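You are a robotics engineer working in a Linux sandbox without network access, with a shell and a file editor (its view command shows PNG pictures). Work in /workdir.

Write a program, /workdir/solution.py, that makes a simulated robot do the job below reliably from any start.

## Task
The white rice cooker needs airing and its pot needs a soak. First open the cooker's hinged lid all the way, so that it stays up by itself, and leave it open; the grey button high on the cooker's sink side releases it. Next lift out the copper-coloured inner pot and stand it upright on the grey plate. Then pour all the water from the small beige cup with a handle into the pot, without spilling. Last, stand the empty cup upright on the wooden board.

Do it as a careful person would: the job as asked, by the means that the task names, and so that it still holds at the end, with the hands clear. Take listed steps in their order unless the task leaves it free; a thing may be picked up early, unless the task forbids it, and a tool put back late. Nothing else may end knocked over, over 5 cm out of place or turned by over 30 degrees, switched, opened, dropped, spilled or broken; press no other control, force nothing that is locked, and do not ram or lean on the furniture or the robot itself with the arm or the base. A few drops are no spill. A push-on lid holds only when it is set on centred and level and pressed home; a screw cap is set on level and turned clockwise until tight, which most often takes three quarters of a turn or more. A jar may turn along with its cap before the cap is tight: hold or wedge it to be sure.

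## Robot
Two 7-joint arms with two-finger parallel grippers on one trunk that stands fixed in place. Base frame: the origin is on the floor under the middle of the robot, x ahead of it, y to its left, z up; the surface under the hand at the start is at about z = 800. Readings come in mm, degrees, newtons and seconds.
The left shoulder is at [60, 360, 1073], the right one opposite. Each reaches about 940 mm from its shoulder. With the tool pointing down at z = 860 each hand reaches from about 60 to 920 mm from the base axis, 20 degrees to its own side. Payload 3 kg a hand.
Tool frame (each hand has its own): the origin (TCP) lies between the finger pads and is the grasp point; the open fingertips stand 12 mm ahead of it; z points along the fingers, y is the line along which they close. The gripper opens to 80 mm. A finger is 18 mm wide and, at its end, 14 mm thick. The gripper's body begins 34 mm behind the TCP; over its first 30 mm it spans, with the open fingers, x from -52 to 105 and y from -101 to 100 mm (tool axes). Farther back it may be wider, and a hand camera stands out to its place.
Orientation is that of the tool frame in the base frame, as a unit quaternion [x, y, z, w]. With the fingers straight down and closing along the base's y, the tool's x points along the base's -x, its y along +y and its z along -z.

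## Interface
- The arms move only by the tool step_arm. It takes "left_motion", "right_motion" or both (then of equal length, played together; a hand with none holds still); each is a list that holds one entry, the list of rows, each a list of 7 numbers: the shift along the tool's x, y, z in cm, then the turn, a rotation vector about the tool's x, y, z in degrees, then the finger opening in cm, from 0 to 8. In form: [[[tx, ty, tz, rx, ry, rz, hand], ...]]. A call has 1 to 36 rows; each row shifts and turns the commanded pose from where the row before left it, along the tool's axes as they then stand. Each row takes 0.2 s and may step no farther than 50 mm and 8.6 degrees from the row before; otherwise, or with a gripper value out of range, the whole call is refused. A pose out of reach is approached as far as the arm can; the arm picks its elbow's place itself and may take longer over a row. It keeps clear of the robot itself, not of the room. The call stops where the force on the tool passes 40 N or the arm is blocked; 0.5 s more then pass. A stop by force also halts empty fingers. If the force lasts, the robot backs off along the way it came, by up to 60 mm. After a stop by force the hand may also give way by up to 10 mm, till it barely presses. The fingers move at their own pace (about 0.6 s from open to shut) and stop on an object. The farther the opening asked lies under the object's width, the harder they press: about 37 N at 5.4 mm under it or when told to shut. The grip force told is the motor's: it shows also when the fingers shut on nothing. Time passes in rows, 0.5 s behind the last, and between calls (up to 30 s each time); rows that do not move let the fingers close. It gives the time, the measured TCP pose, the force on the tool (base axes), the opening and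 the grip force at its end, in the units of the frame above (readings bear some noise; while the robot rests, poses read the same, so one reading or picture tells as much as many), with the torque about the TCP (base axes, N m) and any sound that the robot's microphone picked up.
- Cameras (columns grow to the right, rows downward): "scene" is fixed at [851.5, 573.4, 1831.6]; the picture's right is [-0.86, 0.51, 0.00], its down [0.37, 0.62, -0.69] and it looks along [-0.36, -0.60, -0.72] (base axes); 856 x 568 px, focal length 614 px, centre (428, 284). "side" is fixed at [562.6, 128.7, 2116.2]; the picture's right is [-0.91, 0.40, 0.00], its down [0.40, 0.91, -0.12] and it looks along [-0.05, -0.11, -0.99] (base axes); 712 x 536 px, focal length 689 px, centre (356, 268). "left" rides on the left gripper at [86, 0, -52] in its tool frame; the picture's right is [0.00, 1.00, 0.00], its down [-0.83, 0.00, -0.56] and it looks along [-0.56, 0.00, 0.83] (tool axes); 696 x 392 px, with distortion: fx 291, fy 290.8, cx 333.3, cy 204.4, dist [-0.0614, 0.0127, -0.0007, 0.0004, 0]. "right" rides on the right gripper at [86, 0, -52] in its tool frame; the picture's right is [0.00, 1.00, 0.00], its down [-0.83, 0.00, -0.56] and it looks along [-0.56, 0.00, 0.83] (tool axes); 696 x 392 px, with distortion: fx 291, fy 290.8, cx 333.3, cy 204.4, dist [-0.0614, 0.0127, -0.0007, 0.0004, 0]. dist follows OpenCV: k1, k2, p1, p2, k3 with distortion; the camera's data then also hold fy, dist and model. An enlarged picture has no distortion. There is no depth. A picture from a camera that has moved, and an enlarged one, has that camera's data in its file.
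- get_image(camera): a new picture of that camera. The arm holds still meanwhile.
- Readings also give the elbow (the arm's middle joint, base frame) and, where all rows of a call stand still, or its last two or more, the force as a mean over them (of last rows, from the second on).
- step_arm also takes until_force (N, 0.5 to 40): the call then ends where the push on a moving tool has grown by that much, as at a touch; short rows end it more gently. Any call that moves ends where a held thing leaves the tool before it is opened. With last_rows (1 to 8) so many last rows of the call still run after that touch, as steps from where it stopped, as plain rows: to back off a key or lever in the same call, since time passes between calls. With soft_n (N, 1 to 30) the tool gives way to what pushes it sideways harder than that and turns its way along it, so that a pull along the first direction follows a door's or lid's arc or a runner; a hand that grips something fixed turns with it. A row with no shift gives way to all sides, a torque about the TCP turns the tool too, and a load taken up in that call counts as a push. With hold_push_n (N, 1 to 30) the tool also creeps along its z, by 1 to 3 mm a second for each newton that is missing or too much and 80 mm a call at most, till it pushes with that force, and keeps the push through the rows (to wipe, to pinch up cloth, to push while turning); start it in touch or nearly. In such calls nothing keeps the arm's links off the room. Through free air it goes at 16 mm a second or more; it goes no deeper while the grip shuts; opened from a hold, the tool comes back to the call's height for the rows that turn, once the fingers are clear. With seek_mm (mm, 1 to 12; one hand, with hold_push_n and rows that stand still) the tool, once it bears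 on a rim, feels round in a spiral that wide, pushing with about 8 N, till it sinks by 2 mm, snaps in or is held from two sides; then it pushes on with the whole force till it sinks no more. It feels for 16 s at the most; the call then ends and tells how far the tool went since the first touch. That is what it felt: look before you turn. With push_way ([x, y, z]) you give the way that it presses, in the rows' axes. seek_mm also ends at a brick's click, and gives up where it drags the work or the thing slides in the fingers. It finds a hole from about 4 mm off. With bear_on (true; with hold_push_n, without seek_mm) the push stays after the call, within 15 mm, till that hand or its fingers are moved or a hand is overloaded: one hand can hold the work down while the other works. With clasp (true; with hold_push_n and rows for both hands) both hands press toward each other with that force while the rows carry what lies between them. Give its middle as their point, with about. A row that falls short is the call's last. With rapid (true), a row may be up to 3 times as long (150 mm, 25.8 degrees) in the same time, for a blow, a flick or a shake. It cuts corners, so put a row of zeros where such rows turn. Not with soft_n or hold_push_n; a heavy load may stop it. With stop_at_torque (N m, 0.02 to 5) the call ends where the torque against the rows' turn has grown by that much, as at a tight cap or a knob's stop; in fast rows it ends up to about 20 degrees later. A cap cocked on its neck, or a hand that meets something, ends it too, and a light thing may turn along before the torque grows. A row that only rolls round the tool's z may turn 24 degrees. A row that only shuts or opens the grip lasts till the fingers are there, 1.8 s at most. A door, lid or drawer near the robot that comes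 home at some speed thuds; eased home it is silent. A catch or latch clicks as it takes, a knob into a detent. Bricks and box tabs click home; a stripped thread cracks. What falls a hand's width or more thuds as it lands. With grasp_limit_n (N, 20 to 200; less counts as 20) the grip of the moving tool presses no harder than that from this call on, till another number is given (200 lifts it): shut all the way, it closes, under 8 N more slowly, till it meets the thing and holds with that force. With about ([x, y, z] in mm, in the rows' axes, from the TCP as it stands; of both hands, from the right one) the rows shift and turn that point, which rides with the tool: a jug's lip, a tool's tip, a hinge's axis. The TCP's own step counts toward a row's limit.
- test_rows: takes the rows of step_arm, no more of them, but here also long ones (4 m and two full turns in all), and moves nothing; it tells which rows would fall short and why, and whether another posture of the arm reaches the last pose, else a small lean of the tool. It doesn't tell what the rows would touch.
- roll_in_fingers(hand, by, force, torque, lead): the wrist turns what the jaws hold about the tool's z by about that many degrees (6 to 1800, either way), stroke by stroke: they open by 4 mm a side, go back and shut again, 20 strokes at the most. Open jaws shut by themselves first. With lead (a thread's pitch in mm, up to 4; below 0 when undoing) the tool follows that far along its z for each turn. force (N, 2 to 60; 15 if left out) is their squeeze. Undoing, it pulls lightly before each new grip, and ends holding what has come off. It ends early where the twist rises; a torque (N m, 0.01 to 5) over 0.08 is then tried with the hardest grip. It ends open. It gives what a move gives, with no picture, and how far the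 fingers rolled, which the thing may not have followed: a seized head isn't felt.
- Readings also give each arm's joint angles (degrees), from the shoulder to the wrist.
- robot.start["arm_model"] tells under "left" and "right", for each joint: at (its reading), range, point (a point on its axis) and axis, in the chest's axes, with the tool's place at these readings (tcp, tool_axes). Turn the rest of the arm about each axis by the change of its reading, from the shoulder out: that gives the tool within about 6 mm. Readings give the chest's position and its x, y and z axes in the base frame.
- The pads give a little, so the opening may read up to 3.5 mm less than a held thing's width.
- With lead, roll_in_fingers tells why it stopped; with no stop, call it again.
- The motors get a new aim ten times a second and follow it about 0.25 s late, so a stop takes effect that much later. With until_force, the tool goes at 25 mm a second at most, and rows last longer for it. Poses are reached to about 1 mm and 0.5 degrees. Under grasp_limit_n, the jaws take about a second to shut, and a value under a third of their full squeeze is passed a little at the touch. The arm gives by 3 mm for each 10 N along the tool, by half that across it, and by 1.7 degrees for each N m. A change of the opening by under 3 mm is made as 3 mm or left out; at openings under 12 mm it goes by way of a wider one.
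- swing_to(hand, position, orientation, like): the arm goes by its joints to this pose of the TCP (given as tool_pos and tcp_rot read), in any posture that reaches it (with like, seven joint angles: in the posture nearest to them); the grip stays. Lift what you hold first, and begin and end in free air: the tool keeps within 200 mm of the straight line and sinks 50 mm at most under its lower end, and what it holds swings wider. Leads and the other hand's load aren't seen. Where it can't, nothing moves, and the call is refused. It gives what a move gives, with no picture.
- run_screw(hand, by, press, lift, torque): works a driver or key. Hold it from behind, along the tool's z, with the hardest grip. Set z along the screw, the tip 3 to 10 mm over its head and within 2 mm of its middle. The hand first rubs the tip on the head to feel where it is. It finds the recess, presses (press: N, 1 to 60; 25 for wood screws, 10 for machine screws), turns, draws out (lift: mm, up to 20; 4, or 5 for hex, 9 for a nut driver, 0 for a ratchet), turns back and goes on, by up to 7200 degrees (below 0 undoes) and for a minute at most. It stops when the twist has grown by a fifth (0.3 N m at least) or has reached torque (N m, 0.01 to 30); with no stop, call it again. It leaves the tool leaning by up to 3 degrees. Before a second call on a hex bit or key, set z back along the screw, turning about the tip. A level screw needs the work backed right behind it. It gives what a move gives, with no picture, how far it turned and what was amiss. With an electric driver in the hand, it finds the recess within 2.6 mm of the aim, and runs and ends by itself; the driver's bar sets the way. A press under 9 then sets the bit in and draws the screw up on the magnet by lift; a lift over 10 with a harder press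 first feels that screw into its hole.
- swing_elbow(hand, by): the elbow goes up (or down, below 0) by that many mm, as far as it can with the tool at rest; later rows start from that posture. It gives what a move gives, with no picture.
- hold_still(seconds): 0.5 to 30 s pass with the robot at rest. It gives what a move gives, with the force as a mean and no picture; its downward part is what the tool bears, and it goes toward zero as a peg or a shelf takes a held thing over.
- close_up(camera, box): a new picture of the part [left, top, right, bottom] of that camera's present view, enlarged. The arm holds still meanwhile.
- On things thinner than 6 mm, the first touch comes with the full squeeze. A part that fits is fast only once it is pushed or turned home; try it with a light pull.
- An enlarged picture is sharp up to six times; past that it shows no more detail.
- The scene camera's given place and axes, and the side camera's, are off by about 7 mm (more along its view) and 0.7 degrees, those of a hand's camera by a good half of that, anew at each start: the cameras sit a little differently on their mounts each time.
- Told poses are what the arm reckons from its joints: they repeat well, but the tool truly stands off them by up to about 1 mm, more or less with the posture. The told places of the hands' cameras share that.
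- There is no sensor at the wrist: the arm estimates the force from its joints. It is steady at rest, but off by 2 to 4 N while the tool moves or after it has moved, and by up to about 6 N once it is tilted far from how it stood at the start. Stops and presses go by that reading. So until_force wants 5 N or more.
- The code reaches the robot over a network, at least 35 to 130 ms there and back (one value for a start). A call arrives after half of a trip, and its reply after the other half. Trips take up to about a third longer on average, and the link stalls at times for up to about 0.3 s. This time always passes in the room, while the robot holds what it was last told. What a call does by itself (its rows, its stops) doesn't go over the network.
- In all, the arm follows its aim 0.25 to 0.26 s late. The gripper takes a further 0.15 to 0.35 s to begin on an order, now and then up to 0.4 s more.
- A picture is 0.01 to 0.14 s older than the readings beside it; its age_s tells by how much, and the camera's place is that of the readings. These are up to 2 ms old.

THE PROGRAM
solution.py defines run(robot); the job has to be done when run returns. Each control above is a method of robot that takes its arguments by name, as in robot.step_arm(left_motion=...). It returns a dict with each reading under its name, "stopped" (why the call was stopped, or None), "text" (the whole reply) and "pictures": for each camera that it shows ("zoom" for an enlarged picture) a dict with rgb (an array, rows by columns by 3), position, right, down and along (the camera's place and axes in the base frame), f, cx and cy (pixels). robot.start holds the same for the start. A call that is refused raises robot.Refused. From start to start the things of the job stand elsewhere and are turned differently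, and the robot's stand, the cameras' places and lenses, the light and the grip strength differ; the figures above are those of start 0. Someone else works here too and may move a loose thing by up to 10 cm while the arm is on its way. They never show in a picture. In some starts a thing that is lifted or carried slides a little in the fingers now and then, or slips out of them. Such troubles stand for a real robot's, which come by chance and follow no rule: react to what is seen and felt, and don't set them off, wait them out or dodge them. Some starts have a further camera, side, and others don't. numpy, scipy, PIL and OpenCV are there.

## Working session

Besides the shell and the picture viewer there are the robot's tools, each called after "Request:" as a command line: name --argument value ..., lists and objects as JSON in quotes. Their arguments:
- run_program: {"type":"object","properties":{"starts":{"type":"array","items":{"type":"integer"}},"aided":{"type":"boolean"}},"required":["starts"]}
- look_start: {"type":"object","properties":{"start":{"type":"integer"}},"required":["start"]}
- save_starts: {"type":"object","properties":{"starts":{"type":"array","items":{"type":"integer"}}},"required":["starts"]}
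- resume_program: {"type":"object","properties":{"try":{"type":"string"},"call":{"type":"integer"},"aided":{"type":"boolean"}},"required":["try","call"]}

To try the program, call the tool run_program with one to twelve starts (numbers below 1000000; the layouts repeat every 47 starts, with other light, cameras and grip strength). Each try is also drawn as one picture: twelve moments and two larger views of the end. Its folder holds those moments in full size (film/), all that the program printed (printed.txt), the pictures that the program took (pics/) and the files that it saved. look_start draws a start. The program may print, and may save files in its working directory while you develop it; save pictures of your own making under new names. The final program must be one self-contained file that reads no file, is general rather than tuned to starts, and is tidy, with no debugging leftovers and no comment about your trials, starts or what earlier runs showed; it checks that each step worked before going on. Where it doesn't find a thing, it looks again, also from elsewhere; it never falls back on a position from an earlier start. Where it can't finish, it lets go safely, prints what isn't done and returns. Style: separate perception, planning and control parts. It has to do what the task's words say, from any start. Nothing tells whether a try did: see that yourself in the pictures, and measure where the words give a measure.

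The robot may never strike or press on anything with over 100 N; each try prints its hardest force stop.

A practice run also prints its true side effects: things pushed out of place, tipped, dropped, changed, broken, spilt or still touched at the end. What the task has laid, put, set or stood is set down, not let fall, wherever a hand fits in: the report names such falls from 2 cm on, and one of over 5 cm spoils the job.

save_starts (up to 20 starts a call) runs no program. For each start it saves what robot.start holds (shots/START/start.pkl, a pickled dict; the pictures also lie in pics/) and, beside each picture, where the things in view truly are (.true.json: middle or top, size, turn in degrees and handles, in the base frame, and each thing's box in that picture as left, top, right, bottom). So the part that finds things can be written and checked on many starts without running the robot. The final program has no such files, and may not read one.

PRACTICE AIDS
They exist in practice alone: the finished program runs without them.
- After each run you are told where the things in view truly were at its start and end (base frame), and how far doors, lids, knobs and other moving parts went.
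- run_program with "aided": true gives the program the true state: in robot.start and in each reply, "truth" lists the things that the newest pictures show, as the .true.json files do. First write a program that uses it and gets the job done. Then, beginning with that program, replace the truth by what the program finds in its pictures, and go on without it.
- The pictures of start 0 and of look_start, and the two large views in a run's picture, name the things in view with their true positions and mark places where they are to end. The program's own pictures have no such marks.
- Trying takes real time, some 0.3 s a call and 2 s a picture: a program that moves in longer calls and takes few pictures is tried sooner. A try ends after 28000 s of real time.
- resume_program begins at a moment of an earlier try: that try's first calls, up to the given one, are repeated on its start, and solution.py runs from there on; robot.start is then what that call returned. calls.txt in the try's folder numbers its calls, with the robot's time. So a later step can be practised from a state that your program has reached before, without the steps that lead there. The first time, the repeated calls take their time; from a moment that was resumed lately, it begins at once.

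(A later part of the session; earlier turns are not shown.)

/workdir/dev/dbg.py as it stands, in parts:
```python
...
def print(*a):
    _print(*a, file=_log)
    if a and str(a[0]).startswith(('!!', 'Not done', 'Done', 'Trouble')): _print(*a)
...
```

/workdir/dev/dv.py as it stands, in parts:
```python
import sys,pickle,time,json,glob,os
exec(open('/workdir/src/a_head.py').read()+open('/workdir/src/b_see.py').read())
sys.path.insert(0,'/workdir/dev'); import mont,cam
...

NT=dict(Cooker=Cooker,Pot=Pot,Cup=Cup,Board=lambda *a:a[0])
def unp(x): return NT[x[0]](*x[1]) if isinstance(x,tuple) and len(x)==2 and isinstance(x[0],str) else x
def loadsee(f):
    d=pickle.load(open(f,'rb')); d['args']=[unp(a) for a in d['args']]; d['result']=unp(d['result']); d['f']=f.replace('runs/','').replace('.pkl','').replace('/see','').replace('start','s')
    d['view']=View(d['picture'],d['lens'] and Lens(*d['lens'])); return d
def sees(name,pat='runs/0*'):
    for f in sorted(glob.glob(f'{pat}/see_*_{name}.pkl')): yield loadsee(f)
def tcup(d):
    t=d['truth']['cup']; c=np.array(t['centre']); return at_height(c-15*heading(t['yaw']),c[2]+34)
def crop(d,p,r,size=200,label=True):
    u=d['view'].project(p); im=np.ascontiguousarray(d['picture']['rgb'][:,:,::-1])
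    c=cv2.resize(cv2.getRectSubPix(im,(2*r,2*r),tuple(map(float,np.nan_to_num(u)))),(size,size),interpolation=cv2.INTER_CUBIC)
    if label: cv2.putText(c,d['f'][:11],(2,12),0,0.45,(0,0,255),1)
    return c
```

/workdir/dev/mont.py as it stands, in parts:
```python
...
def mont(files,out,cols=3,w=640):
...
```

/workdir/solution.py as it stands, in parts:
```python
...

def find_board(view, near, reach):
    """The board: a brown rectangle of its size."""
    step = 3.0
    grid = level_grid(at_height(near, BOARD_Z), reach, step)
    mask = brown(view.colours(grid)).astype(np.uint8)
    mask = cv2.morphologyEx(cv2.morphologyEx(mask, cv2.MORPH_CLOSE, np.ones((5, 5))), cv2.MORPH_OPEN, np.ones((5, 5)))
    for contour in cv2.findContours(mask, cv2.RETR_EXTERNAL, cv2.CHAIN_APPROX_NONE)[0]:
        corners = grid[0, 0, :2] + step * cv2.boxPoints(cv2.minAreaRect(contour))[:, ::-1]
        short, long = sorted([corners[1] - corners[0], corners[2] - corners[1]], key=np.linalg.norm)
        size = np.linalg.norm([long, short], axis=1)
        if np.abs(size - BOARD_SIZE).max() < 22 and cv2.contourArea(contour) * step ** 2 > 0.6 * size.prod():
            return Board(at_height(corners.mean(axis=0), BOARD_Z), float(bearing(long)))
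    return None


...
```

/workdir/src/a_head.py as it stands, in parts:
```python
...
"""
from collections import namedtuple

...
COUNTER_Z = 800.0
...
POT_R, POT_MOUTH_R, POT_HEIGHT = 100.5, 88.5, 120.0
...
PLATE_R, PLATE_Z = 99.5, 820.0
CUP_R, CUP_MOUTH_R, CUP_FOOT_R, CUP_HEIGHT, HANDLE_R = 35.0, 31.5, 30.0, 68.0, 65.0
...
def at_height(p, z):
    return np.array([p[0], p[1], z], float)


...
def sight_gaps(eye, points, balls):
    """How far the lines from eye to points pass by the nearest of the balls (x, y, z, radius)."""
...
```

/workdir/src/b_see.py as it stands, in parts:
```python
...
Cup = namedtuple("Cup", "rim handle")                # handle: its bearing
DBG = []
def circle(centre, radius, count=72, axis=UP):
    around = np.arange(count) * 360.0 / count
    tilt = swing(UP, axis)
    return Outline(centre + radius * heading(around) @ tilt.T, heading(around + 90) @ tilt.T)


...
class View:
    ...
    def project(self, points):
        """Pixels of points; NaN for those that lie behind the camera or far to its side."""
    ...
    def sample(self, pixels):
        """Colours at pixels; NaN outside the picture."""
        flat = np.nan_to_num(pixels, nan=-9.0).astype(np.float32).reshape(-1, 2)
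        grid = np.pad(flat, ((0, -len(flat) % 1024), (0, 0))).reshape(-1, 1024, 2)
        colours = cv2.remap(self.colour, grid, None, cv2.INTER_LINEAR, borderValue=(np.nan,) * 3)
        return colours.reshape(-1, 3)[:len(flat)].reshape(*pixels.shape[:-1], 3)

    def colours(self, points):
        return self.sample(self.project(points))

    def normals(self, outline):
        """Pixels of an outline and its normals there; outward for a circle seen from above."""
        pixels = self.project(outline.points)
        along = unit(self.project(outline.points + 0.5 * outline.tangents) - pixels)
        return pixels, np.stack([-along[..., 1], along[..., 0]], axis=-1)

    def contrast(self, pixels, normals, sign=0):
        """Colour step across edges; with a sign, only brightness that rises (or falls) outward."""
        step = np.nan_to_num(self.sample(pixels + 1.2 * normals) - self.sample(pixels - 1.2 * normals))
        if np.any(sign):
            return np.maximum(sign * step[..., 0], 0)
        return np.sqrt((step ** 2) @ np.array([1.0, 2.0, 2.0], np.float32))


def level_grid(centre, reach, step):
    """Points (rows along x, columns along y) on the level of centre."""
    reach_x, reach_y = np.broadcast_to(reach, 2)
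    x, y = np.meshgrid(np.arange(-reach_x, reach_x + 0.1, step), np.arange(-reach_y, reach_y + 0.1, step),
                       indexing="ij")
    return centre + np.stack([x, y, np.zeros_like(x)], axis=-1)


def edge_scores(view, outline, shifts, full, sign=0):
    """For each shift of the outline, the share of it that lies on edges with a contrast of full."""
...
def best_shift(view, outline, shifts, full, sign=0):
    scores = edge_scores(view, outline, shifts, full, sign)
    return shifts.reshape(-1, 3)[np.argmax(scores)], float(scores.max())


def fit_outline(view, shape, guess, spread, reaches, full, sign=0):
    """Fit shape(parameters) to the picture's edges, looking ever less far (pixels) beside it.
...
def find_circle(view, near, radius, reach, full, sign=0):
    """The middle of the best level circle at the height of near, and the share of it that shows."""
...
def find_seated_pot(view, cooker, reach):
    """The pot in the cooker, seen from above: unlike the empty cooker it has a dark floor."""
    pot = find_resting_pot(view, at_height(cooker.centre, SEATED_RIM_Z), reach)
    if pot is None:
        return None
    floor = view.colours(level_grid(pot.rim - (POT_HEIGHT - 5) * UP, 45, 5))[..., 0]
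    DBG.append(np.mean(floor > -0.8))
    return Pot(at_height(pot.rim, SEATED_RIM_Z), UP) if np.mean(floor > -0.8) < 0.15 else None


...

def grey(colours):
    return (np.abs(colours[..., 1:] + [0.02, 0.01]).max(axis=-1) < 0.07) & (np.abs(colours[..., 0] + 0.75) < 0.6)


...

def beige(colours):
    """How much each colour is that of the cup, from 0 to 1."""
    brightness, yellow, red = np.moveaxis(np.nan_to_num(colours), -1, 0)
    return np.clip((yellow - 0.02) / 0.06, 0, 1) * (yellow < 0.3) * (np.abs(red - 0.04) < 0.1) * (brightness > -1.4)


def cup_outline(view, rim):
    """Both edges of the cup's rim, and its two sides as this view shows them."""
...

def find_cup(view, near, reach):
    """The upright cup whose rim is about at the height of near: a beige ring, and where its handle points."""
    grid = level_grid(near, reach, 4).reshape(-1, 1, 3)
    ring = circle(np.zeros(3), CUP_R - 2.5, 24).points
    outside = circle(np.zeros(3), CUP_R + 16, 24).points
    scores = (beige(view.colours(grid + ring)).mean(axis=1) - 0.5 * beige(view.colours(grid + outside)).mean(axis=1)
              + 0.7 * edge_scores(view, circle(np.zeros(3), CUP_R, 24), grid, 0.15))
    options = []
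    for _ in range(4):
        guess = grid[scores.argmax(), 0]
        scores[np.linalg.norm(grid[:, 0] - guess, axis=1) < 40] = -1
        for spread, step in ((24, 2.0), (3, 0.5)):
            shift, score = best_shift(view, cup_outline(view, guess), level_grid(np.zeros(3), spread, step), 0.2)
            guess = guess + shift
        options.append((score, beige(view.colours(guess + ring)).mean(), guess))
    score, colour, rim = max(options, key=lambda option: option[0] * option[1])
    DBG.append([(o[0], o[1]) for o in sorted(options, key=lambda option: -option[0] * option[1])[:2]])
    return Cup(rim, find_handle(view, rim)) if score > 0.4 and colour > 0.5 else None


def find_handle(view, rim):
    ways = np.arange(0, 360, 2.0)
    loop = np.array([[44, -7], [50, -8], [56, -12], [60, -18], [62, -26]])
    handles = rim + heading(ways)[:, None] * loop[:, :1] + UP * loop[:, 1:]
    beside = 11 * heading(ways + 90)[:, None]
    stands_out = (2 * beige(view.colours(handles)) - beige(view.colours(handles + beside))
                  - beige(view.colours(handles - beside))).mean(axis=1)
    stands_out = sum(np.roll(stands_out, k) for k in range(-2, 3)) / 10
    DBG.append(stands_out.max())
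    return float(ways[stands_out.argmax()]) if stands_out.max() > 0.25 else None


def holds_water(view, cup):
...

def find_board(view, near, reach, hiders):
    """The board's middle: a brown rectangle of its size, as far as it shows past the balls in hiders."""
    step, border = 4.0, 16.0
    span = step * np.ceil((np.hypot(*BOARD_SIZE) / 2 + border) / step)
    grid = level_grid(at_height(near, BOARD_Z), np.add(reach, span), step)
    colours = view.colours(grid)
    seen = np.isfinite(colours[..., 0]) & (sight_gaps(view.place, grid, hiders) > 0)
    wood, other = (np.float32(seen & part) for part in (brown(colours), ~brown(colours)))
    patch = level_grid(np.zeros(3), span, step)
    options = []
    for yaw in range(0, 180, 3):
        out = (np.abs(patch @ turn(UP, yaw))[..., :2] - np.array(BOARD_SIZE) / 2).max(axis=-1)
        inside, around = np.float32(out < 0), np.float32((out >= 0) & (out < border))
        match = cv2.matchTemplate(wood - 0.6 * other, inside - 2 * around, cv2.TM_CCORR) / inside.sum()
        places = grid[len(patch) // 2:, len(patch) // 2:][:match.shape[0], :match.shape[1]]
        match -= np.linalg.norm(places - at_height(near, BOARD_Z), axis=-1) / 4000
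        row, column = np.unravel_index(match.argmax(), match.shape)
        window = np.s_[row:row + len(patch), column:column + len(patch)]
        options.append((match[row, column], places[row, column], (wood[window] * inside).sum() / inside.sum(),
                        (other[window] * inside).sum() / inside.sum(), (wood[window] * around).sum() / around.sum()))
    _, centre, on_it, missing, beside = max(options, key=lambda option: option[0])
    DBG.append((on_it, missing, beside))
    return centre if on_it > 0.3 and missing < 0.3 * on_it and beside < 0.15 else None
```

View /workdir/out/m.png

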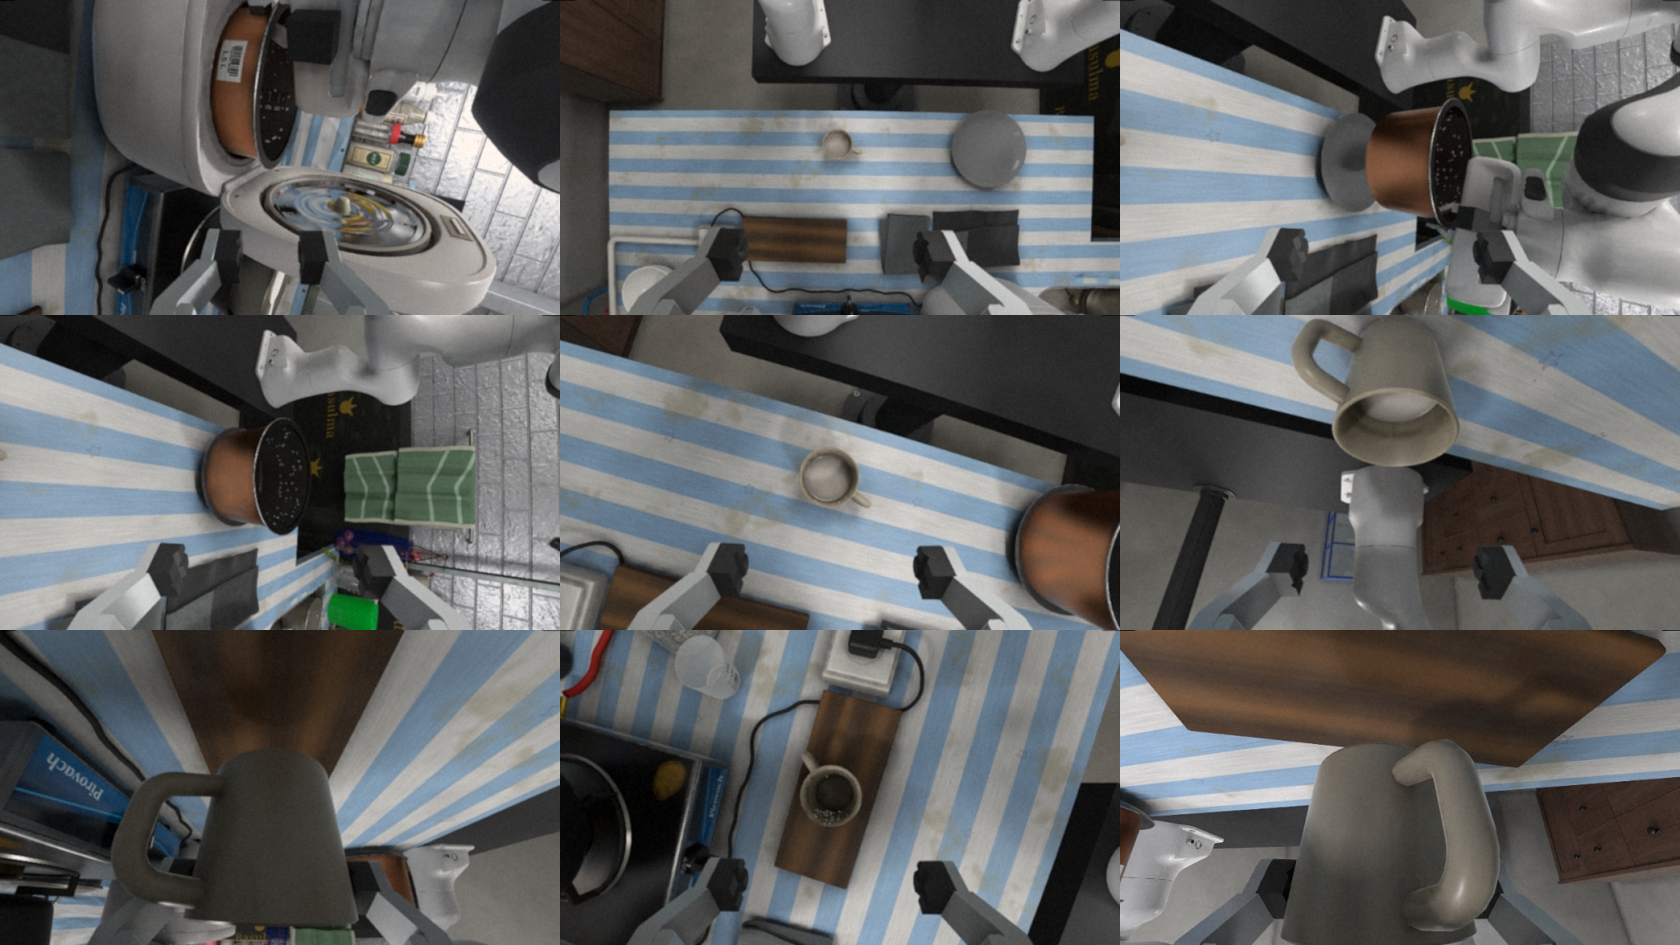

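```bash
cd /workdir && python3 - <<'E'
import re
p='src/b_see.py'; s=open(p).read()
s=s.replace('''    def colours(self, points):
        return self.sample(self.project(points))
''','''    def colours(self, points):
        return self.sample(self.project(points))

    def shows(self, points):
        return np.isfinite(self.colours(points)[..., 0])

    def without(self, *bodies):
        """This view, blank where convex bodies (each given by points on it) stand in the way."""
        view = copy.copy(self)
        view.colour = self.colour.copy()
        for pixels in map(self.project, bodies):
            pixels = pixels[np.isfinite(pixels).all(axis=1)]
            if len(pixels) > 2:
                cv2.fillConvexPoly(view.colour, cv2.convexHull(np.int32(pixels)), (np.nan,) * 3)
        return view
''')
a=s.index('def grey(colours):'); b=s.index('def beige(colours):')
s=s[:a]+'''def pot_body(pot):
    """Points on the pot's flange, and points on its bowl."""
    flange, shoulder, foot = (circle(pot.rim - depth * pot.axis, radius, 24, pot.axis).points
                              for depth, radius in ((0, POT_R), (95, 88), (POT_HEIGHT, 78)))
    return flange, np.vstack([circle(pot.rim, 92, 24, pot.axis).points, shoulder, foot])


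def peaks(places, scores, count, apart):
    """The places with the best scores that lie apart from each other."""
    scores = scores.copy()
    for _ in range(count):
        place = places[scores.argmax()]
        scores[np.linalg.norm(places - place, axis=1) < apart] = -np.inf
        yield place


def greyness(view, points):
    """The share of the points in sight that have the plate's colour, in light or in shade."""
    colours = view.colours(points)
    grey = (np.abs(colours[..., 1:] + [0.02, 0.01]).max(axis=-1) < 0.08) & (colours[..., 0] < -0.15)
    return grey.sum(axis=-1) / np.maximum(np.isfinite(colours[..., 0]).sum(axis=-1), 1)


def find_plate(view, near, reach):
    """The plate's middle: a circle of its size that is grey inside, as far as it shows."""
    near = at_height(near, PLATE_Z)
    edge = circle(np.zeros(3), PLATE_R, 48)
    inside = np.vstack([circle(np.zeros(3), radius, count).points for radius, count in ((45, 12), (80, 24), (95, 48))])
    grid = level_grid(near, reach, 4).reshape(-1, 3)
    scores = edge_scores(view, edge, grid, 0.12)
    best = np.argsort(-scores)[:1000]
    options = []
    for guess in (near, *peaks(grid[best], scores[best] * greyness(view, grid[best, None] + inside) ** 3, 6, 10)):
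        centre, share = find_circle(view, guess, PLATE_R, 6, 0.12)
        options.append((share, greyness(view, centre + inside), centre))
    share, grey, centre = max(options, key=lambda option: option[0] * option[1] ** 3)
    in_sight = view.shows(centre + edge.points).mean()
    DBG.append((share, in_sight, grey))
    return centre if share > max(0.2, 0.5 * in_sight) and grey > 0.8 else None


'''+s[b:]
s=s.replace('''def find_board(view, near, reach, hiders):
    """The board's middle: a brown rectangle of its size, as far as it shows past the balls in hiders."""''','''def find_board(view, near, reach):
    """The board's middle: a brown rectangle of its size, as far as it shows."""''')
s=s.replace("seen = np.isfinite(colours[..., 0]) & (sight_gaps(view.place, grid, hiders) > 0)","seen = np.isfinite(colours[..., 0])")
s=s.replace("on_it > 0.3 and","on_it > 0.15 and").replace("np.mean(floor > -0.8) < 0.15","np.mean(floor > -0.8) < 0.35")
open(p,'w').write(s)
p='src/a_head.py'; s=open(p).read()
s=s.replace("from collections import namedtuple","import copy\nfrom collections import namedtuple")
open(p,'w').write(s)
E
cat > dev/t9.py <<'E'
exec(open('/workdir/dev/dv.py').read())
def dbg():
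    r=str(np.round(np.hstack([np.ravel(x) for x in DBG]),2).tolist()) if DBG else ''; DBG.clear(); return r
def area(d):
    cx=d['truth']['rice cooker lid']['pivot'][0]-20; return np.array([(170+cx-125)/2,0,800]),((cx-125-170)/2,680)
rng=np.random.default_rng(0); ims=[]
for r in sorted(glob.glob('runs/02[123]*')):
    ds=[loadsee(f) for f in sorted(glob.glob(r+'/see_*.pkl'))]
    out=[r[5:]]
    for k,d in enumerate(ds):
        tp=np.array(d['truth'].get('side plate',{}).get('centre',[0,0,0]))
        if d['name']=='find_plate' and np.ndim(d['args'][1]): v=d['view']; a=area(d)
        elif d['name']=='find_plate': v=d['view'].without(*pot_body(ds[k-1]['result'])); a=(tp+[*rng.uniform(-70,70,2),0],130)
        elif d['name']=='find_resting_pot' and d['args'][1]==40: v=d['view'].without(*pot_body(d['result'])); a=(d['result'].rim,110)
        else: continue
        t=time.time(); c=find_plate(v,*a); out+=[str(c is not None and (c-tp)[:2].round(0)),dbg()]
        if np.ndim(a[1])==0:
            im=np.uint8(np.clip(np.exp(np.nan_to_num(v.colour[...,0],nan=-9))*300,0,255)); dd=dict(d); dd['picture']=dict(rgb=np.where(np.isfinite(v.colour),d['picture']['rgb'],np.uint8([255,0,255])))
            ims.append(crop(dd,at_height(tp,840),90,240))
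    print(*out)
mont.mont(ims[:21],'out/m.png',7,240)
E
python3 dev/t9.py
```

```text
Traceback (most recent call last):
  File "/workdir/dev/t9.py", line 8, in <module>
    ds=[loadsee(f) for f in sorted(glob.glob(r+'/see_*.pkl'))]
        ~~~~~~~^^^
  File "<string>", line 22, in loadsee
  File "<string>", line 20, in unp
KeyError: 'Lens'
```

View /workdir/out/m.png

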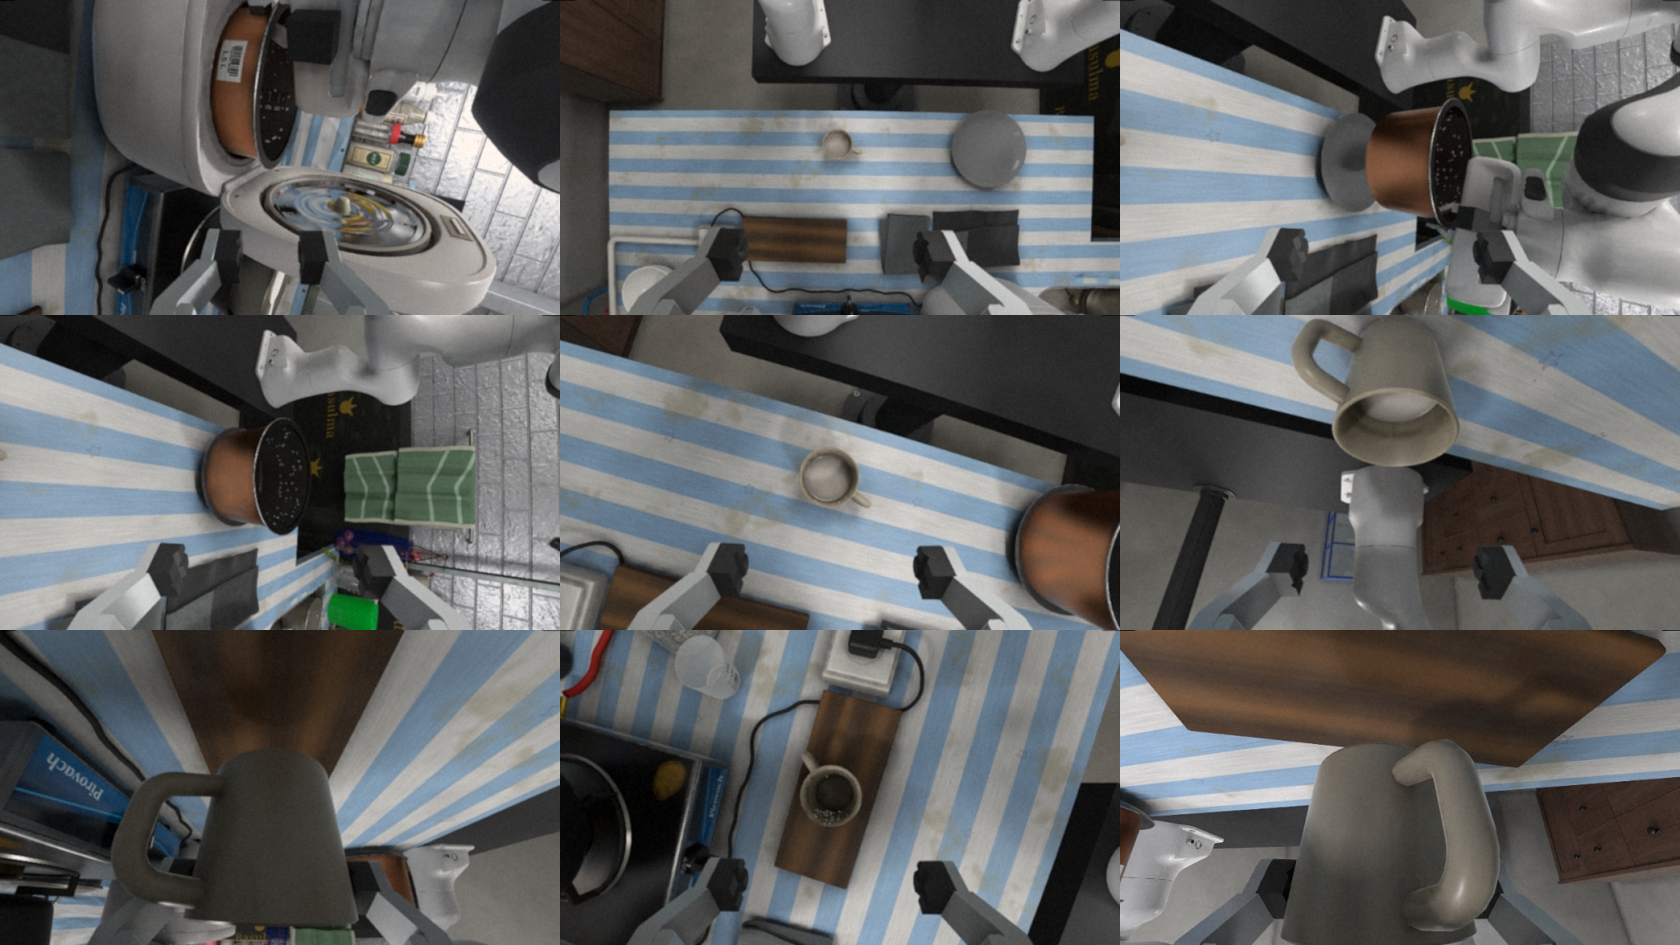

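```bash
cd /workdir && sed -i 's/NT=dict(/NT=dict(Lens=Lens,/' dev/dv.py && python3 dev/t9.py
```

```text
021_start0 [-2. -7.] [0.93, 1.0, 1.0] [-2. -3.] [0.46, 0.65, 0.98] [-2. -0.] [0.35, 0.56, 1.0]
021_start2 [-4. -8.] [0.88, 1.0, 1.0] [ -1. -14.] [0.38, 0.69, 0.86] [-3. -4.] [0.44, 0.56, 0.96]
021_start3
021_start4
021_start5 [-7.  2.] [0.89, 1.0, 1.0] [-6.  0.] [0.57, 0.69, 1.0] [-6.  1.] [0.4, 0.56, 0.88]
021_start6 [-3. -1.] [0.81, 1.0, 1.0] [ 1. -1.] [0.58, 0.69, 0.98] [ 0. -0.] [0.39, 0.58, 0.96]
022_start10 [ 1. -7.] [0.92, 1.0, 1.0] [ 1. -3.] [0.57, 0.65, 1.0] [ 1. -0.] [0.36, 0.56, 1.0]
022_start11 [-5. -2.] [0.82, 1.0, 1.0] [-2. -0.] [0.59, 0.69, 0.96] False [0.39, 0.56, 0.68]
022_start12 [ 1. -1.] [0.94, 1.0, 1.0] [-0. -1.] [0.6, 0.67, 1.0] [ 1. -1.] [0.33, 0.58, 1.0]
022_start3 [-3.  1.] [0.93, 1.0, 1.0] [-0. -0.] [0.62, 0.65, 1.0] [0. 2.] [0.44, 0.56, 1.0]
022_start4 [-7.  1.] [0.86, 1.0, 1.0] [-5. -0.] [0.5, 0.69, 1.0] [-6. -0.] [0.38, 0.58, 1.0]
022_start7 [-8. -1.] [0.73, 1.0, 1.0] [-2. -0.] [0.59, 0.67, 0.98] False [0.43, 0.56, 0.68]
022_start8
022_start9 [ 0. -1.] [0.89, 1.0, 1.0] False [0.34, 0.88, 0.92] [-0. -2.] [0.4, 0.54, 0.96]
023_start13 [5. 2.] [0.9, 1.0, 1.0] [-1.  1.] [0.6, 0.69, 0.97] False [0.46, 0.54, 0.69]
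023_start15 [-2. -8.] [0.9, 1.0, 1.0] [-1.  1.] [0.53, 0.67, 0.96] False [0.18, 0.58, 0.86]
023_start16 [-2.  3.] [0.9, 1.0, 1.0] [0. 2.] [0.54, 0.69, 1.0] [-0.  5.] [0.36, 0.56, 0.84]
023_start18 [-7.  1.] [0.91, 1.0, 1.0] [-5.  1.] [0.6, 0.69, 0.98] [-5.  1.] [0.39, 0.56, 1.0]
023_start19 [1. 6.] [0.84, 1.0, 1.0] [-3.  1.] [0.43, 0.71, 1.0] False [0.36, 0.56, 0.76]
```

View /workdir/out/m.png

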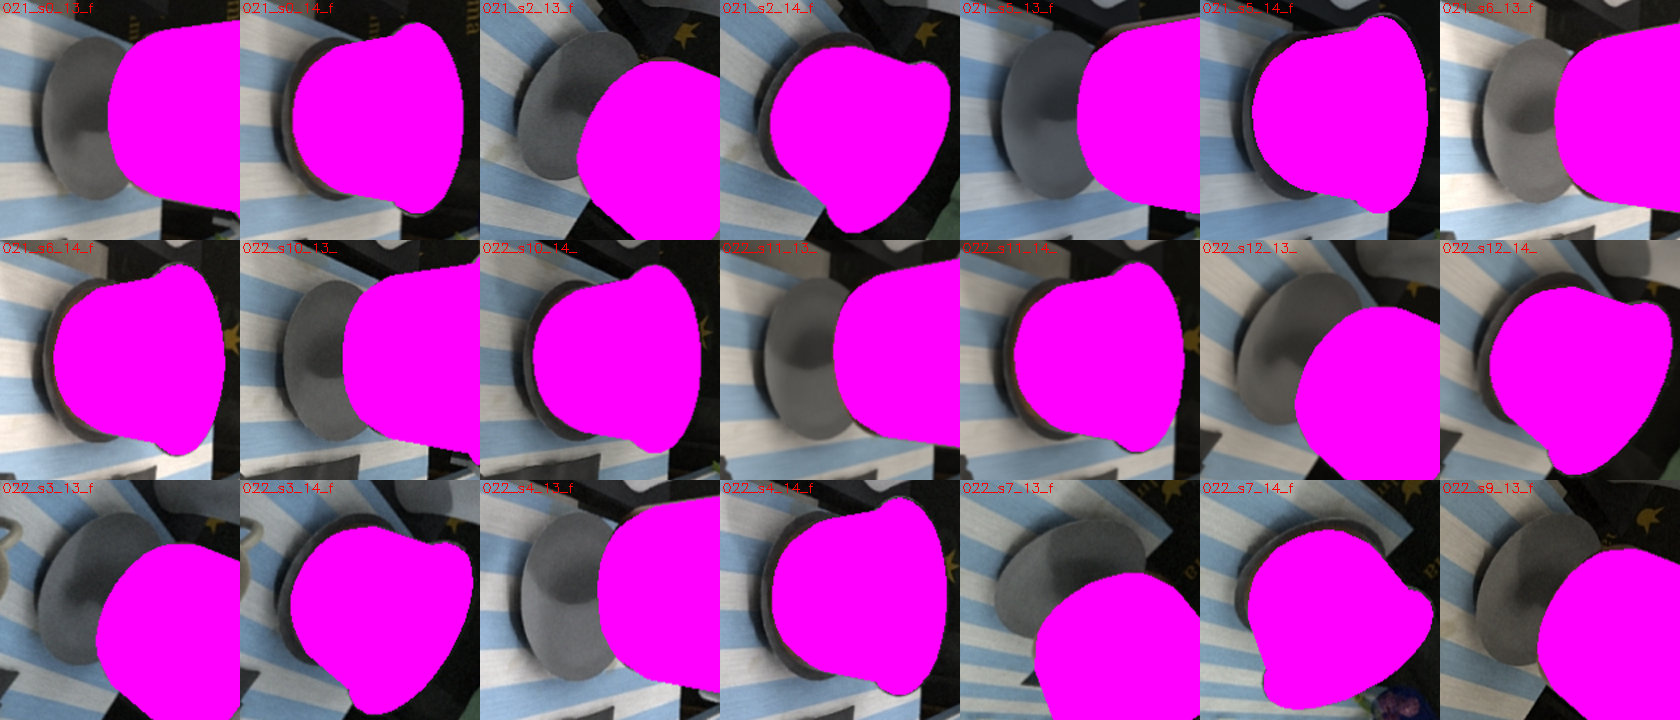

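```bash
cd /workdir && python3 - <<'E'
p='src/b_see.py'; s=open(p).read()
s=s.replace("((0, POT_R), (95, 88), (POT_HEIGHT, 78)))","((0, POT_R), (100, 89), (POT_HEIGHT + 2, 82)))")
s=s.replace("grid = level_grid(near, reach, 4).reshape(-1, 3)\n    scores = edge_scores(view, edge, grid, 0.12)","grid = level_grid(near, reach, np.clip(np.max(reach) / 100, 2, 4)).reshape(-1, 3)\n    scores = edge_scores(view, edge, grid, 0.12)")
s=s.replace("and grey > 0.8 else None","and grey > 0.7 else None")
a=s.index('def find_cup(view'); b=s.index('def find_handle(')
s=s[:a]+'''def find_cup(view, near, reach):
    """The upright cup whose rim is about at the height of near: a beige ring, and where its handle points."""
    grid = level_grid(near, reach, 4).reshape(-1, 3)
    ring, outside = (circle(np.zeros(3), CUP_R + out, 24).points for out in (-2.5, 16))
    scores = (beige(view.colours(grid[:, None] + ring)) - 0.5 * beige(view.colours(grid[:, None] + outside))).mean(axis=1)
    scores += 0.7 * edge_scores(view, circle(np.zeros(3), CUP_R, 24), grid, 0.15)
    options = []
    for rim in peaks(grid, scores, 4, 40):
        for spread, step in ((24, 2.0), (3, 0.5)):
            shift, score = best_shift(view, cup_outline(view, rim), level_grid(np.zeros(3), spread, step), 0.2)
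            rim = rim + shift
        options.append((score, beige(view.colours(rim + ring)).mean(), rim))
    score, colour, rim = max(options, key=lambda option: option[0] * option[1])
    DBG.append([(o[0], o[1]) for o in sorted(options, key=lambda option: -option[0] * option[1])[:2]])
    return Cup(rim, find_handle(view, rim)) if score > 0.4 and colour > 0.5 else None


def find_cup_on_something(view, near, reach):
    """The upright cup, seen from close by, when it may stand on the counter or on something low."""
    cup = find_cup(view, near, reach)
    if cup is None:
        return None
    options = []
    for z in COUNTER_Z + CUP_HEIGHT + np.arange(0, 25, 2.0):
        rim = view.place + (cup.rim - view.place) * (z - view.place[2]) / (cup.rim[2] - view.place[2])
        shift, score = best_shift(view, cup_outline(view, rim), level_grid(np.zeros(3), 4, 0.5), 0.6)
        options.append((score, rim + shift))
    _, rim = max(options, key=lambda option: option[0])
    return Cup(rim, find_handle(view, rim))


'''+s[b:]
open(p,'w').write(s)
E
python3 dev/t9.py; cat > dev/t10.py <<'E'
exec(open('/workdir/dev/dv.py').read())
for d in sees('find_cup','runs/02[123]*'):
    a=d['args']
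    if np.ndim(a[1]): continue
    c=find_cup_on_something(d['view'],at_height(a[0],874),max(a[1],30))
    print(d['f'][4:11],c and (c.rim-tcup(d)).round(0),end='\n' if a[1]==60 else ' | ')
E
python3 dev/t10.py
```

```text
021_start0 [-2. -7.] [0.93, 1.0, 1.0] [-2. -3.] [0.46, 0.65, 1.0] [-2. -0.] [0.36, 0.54, 1.0]
021_start2 [-4. -8.] [0.88, 1.0, 1.0] [-3. -4.] [0.52, 0.65, 1.0] [-3. -4.] [0.44, 0.56, 1.0]
021_start3
021_start4
021_start5 [-7.  2.] [0.89, 1.0, 1.0] [-6.  0.] [0.56, 0.67, 1.0] [-6.  1.] [0.38, 0.56, 0.92]
021_start6 [-3. -1.] [0.81, 1.0, 1.0] [ 1. -1.] [0.57, 0.67, 1.0] [1. 3.] [0.36, 0.56, 1.0]
022_start10 [ 1. -7.] [0.92, 1.0, 1.0] [ 1. -3.] [0.56, 0.6, 1.0] [ 1. -0.] [0.39, 0.56, 1.0]
022_start11 [-5. -2.] [0.82, 1.0, 1.0] [-2. -0.] [0.56, 0.65, 1.0] False [0.39, 0.56, 0.67]
022_start12 [ 1. -1.] [0.94, 1.0, 1.0] [-0. -1.] [0.62, 0.65, 1.0] [-1.  2.] [0.38, 0.54, 1.0]
022_start3 [-3.  1.] [0.93, 1.0, 1.0] [-0. -0.] [0.59, 0.65, 1.0] [0. 1.] [0.44, 0.56, 1.0]
022_start4 [-7.  1.] [0.86, 1.0, 1.0] [-5. -0.] [0.49, 0.67, 1.0] [-6. -0.] [0.38, 0.54, 1.0]
022_start7 [-8. -1.] [0.73, 1.0, 1.0] [-2. -0.] [0.55, 0.65, 1.0] [-1.  1.] [0.44, 0.56, 0.77]
022_start8
022_start9 [ 0. -1.] [0.89, 1.0, 1.0] [ 1. -1.] [0.55, 0.67, 1.0] [-0. -2.] [0.4, 0.54, 0.96]
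023_start13 [5. 2.] [0.9, 1.0, 1.0] [-1.  1.] [0.6, 0.67, 1.0] [-2.  0.] [0.32, 0.54, 1.0]
023_start15 [-2. -8.] [0.9, 1.0, 1.0] [-1.  1.] [0.5, 0.62, 1.0] False [0.42, 0.54, 0.65]
023_start16 [-2.  3.] [0.9, 1.0, 1.0] False [0.28, 0.67, 0.84] False [0.31, 0.62, 0.94]
023_start18 [-7.  1.] [0.91, 1.0, 1.0] [-5.  1.] [0.57, 0.65, 1.0] [-4.  1.] [0.4, 0.54, 1.0]
023_start19 [1. 6.] [0.84, 1.0, 1.0] [-3.  2.] [0.44, 0.67, 1.0] [-4.  1.] [0.33, 0.54, 1.0]
s0_15_f [-2. -2.  0.] | s0_16_f [-1. -0.  0.] | s0_20_f [-0. -0.  0.]
s2_15_f [-1. -2.  0.] | s2_16_f [-1. -1.  0.] | s2_20_f [-2.  3.  0.]
s5_15_f [-4. -0.  0.] | s5_16_f [-1. -0.  0.] | s5_20_f [-2.  0. -2.]
s6_15_f [ 2. -1.  0.] | s6_16_f [ 2. -1.  0.] | s6_20_f [ 2. -1.  0.]
s10_15_ [ 1. -2.  0.] | s10_16_ [ 1. -2.  0.] | s10_20_ [ 2.  1. -1.]
s11_15_ [-1. -1.  0.] | s11_16_ [-1.  0.  0.] | s11_20_ [-1.  1.  1.]
s12_15_ [-0. -1.  0.] | s12_16_ [ 0. -0.  0.] | s12_20_ [-0. -1.  0.]
s3_15_f [-0. -0.  0.] | s3_16_f None | s3_20_f [ 1. -0.  0.]
s4_15_f [-3. -1.  0.] | s4_16_f None | s4_20_f [-0. -3.  2.]
s7_15_f [-1. -1.  0.] | s7_16_f [-0.  0.  0.] | s9_15_f [ 1. -1.  0.] | s9_16_f [ 2. -1.  0.] | s9_20_f [ 1. -1. -2.]
s13_15_ [-1. -1.  0.] | s13_16_ [-2.  1.  0.] | s13_20_ [-3. -1. -2.]
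s15_15_ [ 0. -3.  0.] | s15_16_ [-1.  1.  0.] | s15_20_ [-2. -1.  2.]
s16_15_ [-0.  2.  0.] | s16_16_ [1. 2. 0.] | s16_20_ [-0.  1.  1.]
s18_15_ [-2.  0.  0.] | s18_16_ None | s18_20_ [ 2. -0.  0.]
s19_15_ [-1.  1.  0.] | s19_16_ [-0. -1.  0.] | s19_20_ [-2. -0. -2.]
```

```bash
cd /workdir && cat > /tmp/a.py <<'E'
exec(open('/workdir/dev/dv.py').read())
ims=[]
for r in ['runs/023_start16','runs/023_start15','runs/022_start11']:
    ds=[loadsee(f) for f in sorted(glob.glob(r+'/see_1[234]*.pkl'))]
    for d,pot in ((ds[1],ds[0]['result']),(ds[2],ds[2]['result'])):
        v=d['view'].without(*pot_body(pot)); tp=at_height(d['truth']['side plate']['centre'],PLATE_Z)
        c,sh=find_circle(v,tp,PLATE_R,6,0.12)
        col=v.colours(circle(tp,95,24).points); col=col[np.isfinite(col[:,0])]
        print(r,(c-tp).round(1),sh,'\n',col.T)
        ims.append(crop(d,tp,90,400))
mont.mont(ims,'out/m.png',4,400)
E
python3 /tmp/a.py
```

```text
runs/023_start16 [ 0.5 -7.3  0. ] 0.25532102584838867 
 [[-0.78 -0.75 -0.7  -0.91 -0.89 -0.89 -0.85 -0.86 -0.8  -0.89 -0.91 -0.8  -0.66 -0.61 -0.67 -0.76]
 [-0.03 -0.04 -0.03 -0.01 -0.02 -0.04 -0.02  0.   -0.02 -0.04 -0.   -0.02 -0.02 -0.02 -0.02 -0.04]
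 [-0.04 -0.03 -0.01  0.   -0.03 -0.05 -0.03 -0.03 -0.02 -0.03 -0.01 -0.03 -0.02 -0.02 -0.02 -0.01]]
runs/023_start16 [-0.1  5.2  0. ] 0.375 
 [[-1.23 -1.29 -1.31 -1.17 -1.16 -1.2  -1.23 -1.07 -1.03 -1.05 -1.11 -1.15]
 [-0.05 -0.05 -0.03  0.01 -0.02 -0.01 -0.01 -0.01 -0.02 -0.   -0.01 -0.05]
 [-0.03  0.   -0.02  0.02  0.01 -0.01  0.03 -0.   -0.   -0.01  0.01 -0.02]]
runs/023_start15 [-1.   0.8  0. ] 0.5319523215293884 
 [[-0.95 -0.91 -0.94 -0.95 -0.97 -1.   -0.96 -0.96 -0.91 -0.64 -0.63 -0.62 -0.61 -0.66 -0.68]
 [-0.02 -0.02 -0.03 -0.02 -0.03 -0.02 -0.01  0.   -0.02 -0.04 -0.02 -0.04 -0.02 -0.02 -0.06]
 [-0.   -0.01 -0.   -0.01 -0.   -0.   -0.    0.01  0.   -0.01 -0.01 -0.03 -0.01 -0.   -0.03]]
runs/023_start15 [0.2 1.1 0. ] 0.4027777910232544 
 [[-1.28 -1.3  -1.43 -1.27 -1.43 -1.42 -1.38 -1.13 -1.03 -1.03 -1.03 -1.01]
 [-0.01 -0.    0.03  0.08  0.12  0.13  0.13  0.03 -0.01 -0.03 -0.02 -0.01]
 [ 0.01  0.02  0.05  0.11  0.12  0.14  0.11  0.05  0.01 -0.01  0.    0.  ]]
runs/022_start11 [-1.4 -7.8  0. ] 0.24774935841560364 
 [[-0.53 -0.54 -0.55 -0.74 -0.73 -0.72 -0.72 -0.71 -0.67 -0.67 -0.41 -0.37 -0.46 -0.5  -0.53 -0.54]
 [-0.01 -0.01 -0.01 -0.02 -0.02 -0.01 -0.02 -0.02 -0.01 -0.02 -0.03 -0.02 -0.03 -0.02 -0.01 -0.01]
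 [-0.   -0.   -0.01 -0.   -0.01 -0.   -0.01 -0.01 -0.02 -0.01 -0.01 -0.01 -0.02 -0.02 -0.01 -0.01]]
runs/022_start11 [-1.7  2.6  0. ] 0.3888888955116272 
 [[-0.99 -1.11 -1.18 -1.27 -1.24 -1.23 -1.21 -1.01 -1.01 -1.01 -0.98 -0.98]
 [-0.    0.    0.    0.01  0.04  0.03  0.04  0.01 -0.02 -0.01 -0.01 -0.01]
 [-0.01  0.01  0.01  0.03  0.06  0.05  0.06  0.02  0.    0.01  0.    0.01]]
```

View /workdir/out/m.png

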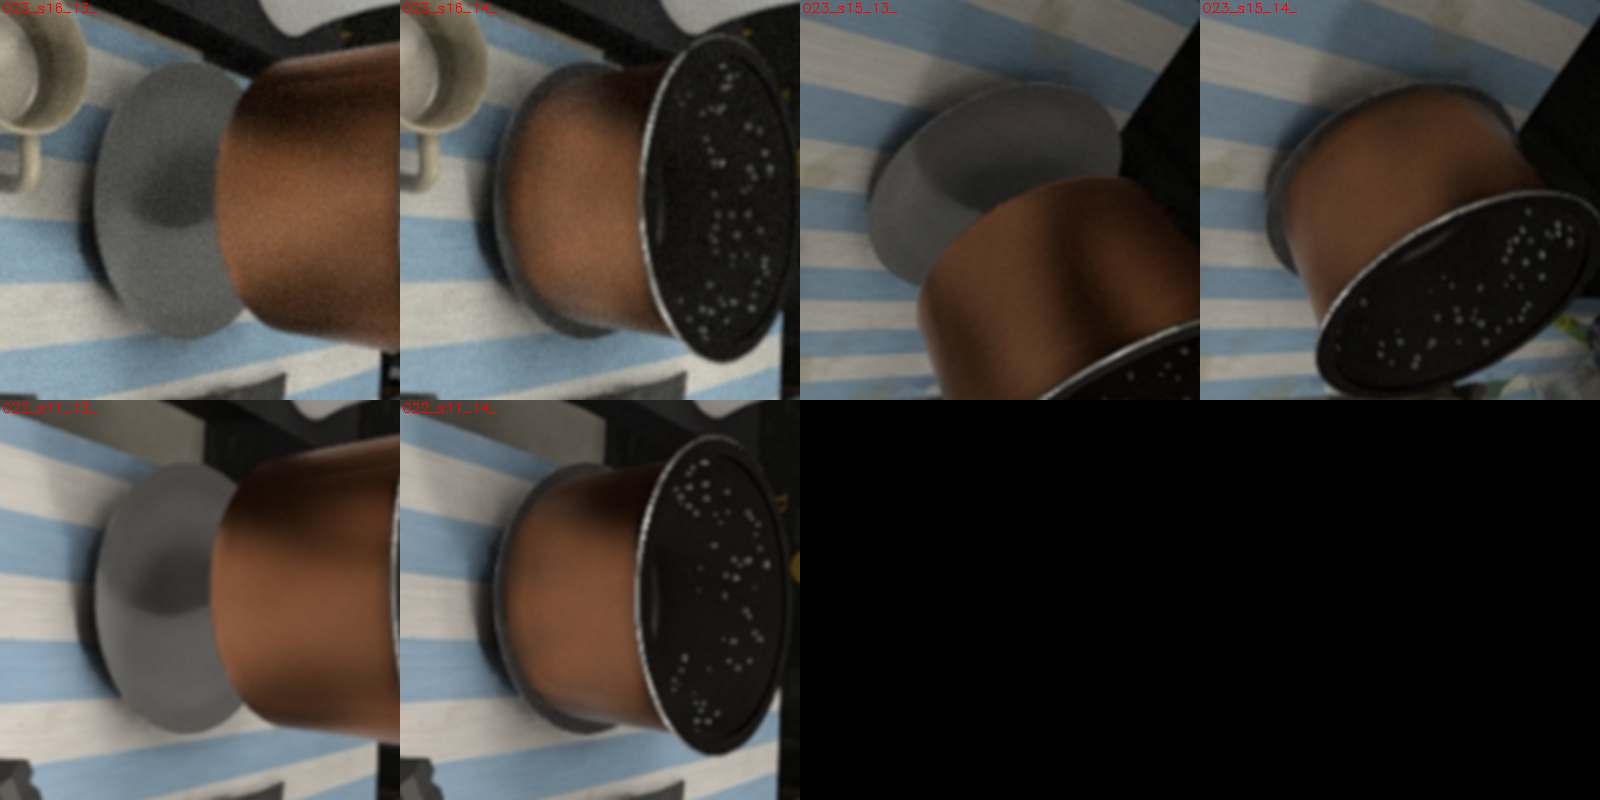

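```bash
cd /workdir && python3 - <<'E'
p='src/b_see.py'; s=open(p).read()
a=s.index('def find_plate(view'); b=s.index('def beige(colours):')
s=s[:a]+'''def find_plate(view, near, reach):
    """The plate's middle: a circle of its size that is smooth and grey inside, as far as it shows."""
    edge, border = (circle(np.zeros(3), PLATE_R - inset, 48) for inset in (0, 8))
    inside = np.vstack([circle(np.zeros(3), radius, count).points for radius, count in ((45, 12), (80, 24), (95, 48))])
    grid = level_grid(at_height(near, PLATE_Z), reach, np.clip(np.max(reach) / 100, 2, 4)).reshape(-1, 3)
    scores = edge_scores(view, edge, grid, 0.2)
    best = np.argsort(-scores)[:1000]
    grid = grid[best]
    scores = (scores[best] - 0.5 * edge_scores(view, border, grid, 0.2)) * greyness(view, grid[:, None] + inside) ** 2
    options = []
    for guess in peaks(grid, scores, 6, 5):
        shift, share = fit_outline(view, lambda v: circle(guess + [*v, 0], PLATE_R), [0, 0], [5, 5], (2, 1.5), 0.12)
        options.append((share, greyness(view, guess + [*shift, 0] + inside), guess + [*shift, 0]))
    share, grey, centre = max(options, key=lambda option: option[0] * option[1] ** 2)
    DBG.append((share, view.shows(centre + edge.points).mean(), grey))
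    return centre if share > max(0.2, 0.5 * view.shows(centre + edge.points).mean()) and grey > 0.6 else None


'''+s[b:]
open(p,'w').write(s)
E
python3 dev/t9.py
```

```text
021_start0 [-2. -7.] [0.93, 1.0, 1.0] [-2. -3.] [0.46, 0.65, 0.98] [-2. -0.] [0.32, 0.54, 1.0]
021_start2 [-4. -8.] [0.87, 1.0, 1.0] [-3. -5.] [0.53, 0.65, 1.0] [-3. -4.] [0.42, 0.56, 1.0]
021_start3
021_start4
021_start5 [-7.  2.] [0.9, 1.0, 1.0] [-6.  0.] [0.57, 0.67, 1.0] [-6.  1.] [0.36, 0.56, 0.96]
021_start6 [-3. -1.] [0.81, 1.0, 1.0] [ 1. -1.] [0.54, 0.67, 1.0] [-0. -0.] [0.38, 0.56, 1.0]
022_start10 [ 1. -7.] [0.96, 1.0, 1.0] [ 1. -3.] [0.5, 0.6, 1.0] [1. 0.] [0.4, 0.56, 1.0]
022_start11 [-5. -2.] [0.82, 1.0, 1.0] [-2. -0.] [0.56, 0.65, 1.0] [-0. -0.] [0.36, 0.56, 1.0]
022_start12 [ 1. -1.] [0.96, 1.0, 1.0] [-0. -1.] [0.59, 0.65, 1.0] [-1.  2.] [0.38, 0.56, 1.0]
022_start3 [-3.  1.] [0.94, 1.0, 1.0] [-0. -0.] [0.58, 0.65, 1.0] [-0.  4.] [0.42, 0.56, 1.0]
022_start4 [-7.  1.] [0.88, 1.0, 1.0] [-5. -0.] [0.49, 0.67, 1.0] [-6. -0.] [0.36, 0.54, 1.0]
022_start7 [-7. -1.] [0.69, 1.0, 1.0] [-2. -0.] [0.55, 0.65, 1.0] [-5. -2.] [0.32, 0.56, 1.0]
022_start8
022_start9 [ 0. -1.] [0.89, 1.0, 1.0] [ 1. -1.] [0.57, 0.67, 1.0] [-1. -2.] [0.42, 0.54, 0.96]
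023_start13 [5. 2.] [0.9, 1.0, 1.0] [-1.  1.] [0.6, 0.67, 1.0] [1. 3.] [0.46, 0.54, 0.85]
023_start15 [-2. -8.] [0.91, 1.0, 1.0] [-1.  1.] [0.53, 0.62, 1.0] [0. 1.] [0.4, 0.54, 0.65]
023_start16 [-2.  3.] [0.91, 1.0, 1.0] [0. 2.] [0.5, 0.65, 1.0] [-2.  1.] [0.33, 0.56, 1.0]
023_start18 [-7.  1.] [0.93, 1.0, 1.0] [-5.  1.] [0.59, 0.65, 1.0] [-4.  1.] [0.39, 0.54, 1.0]
023_start19 [1. 6.] [0.83, 1.0, 1.0] [-3.  1.] [0.42, 0.67, 1.0] [-4.  1.] [0.35, 0.56, 1.0]
```

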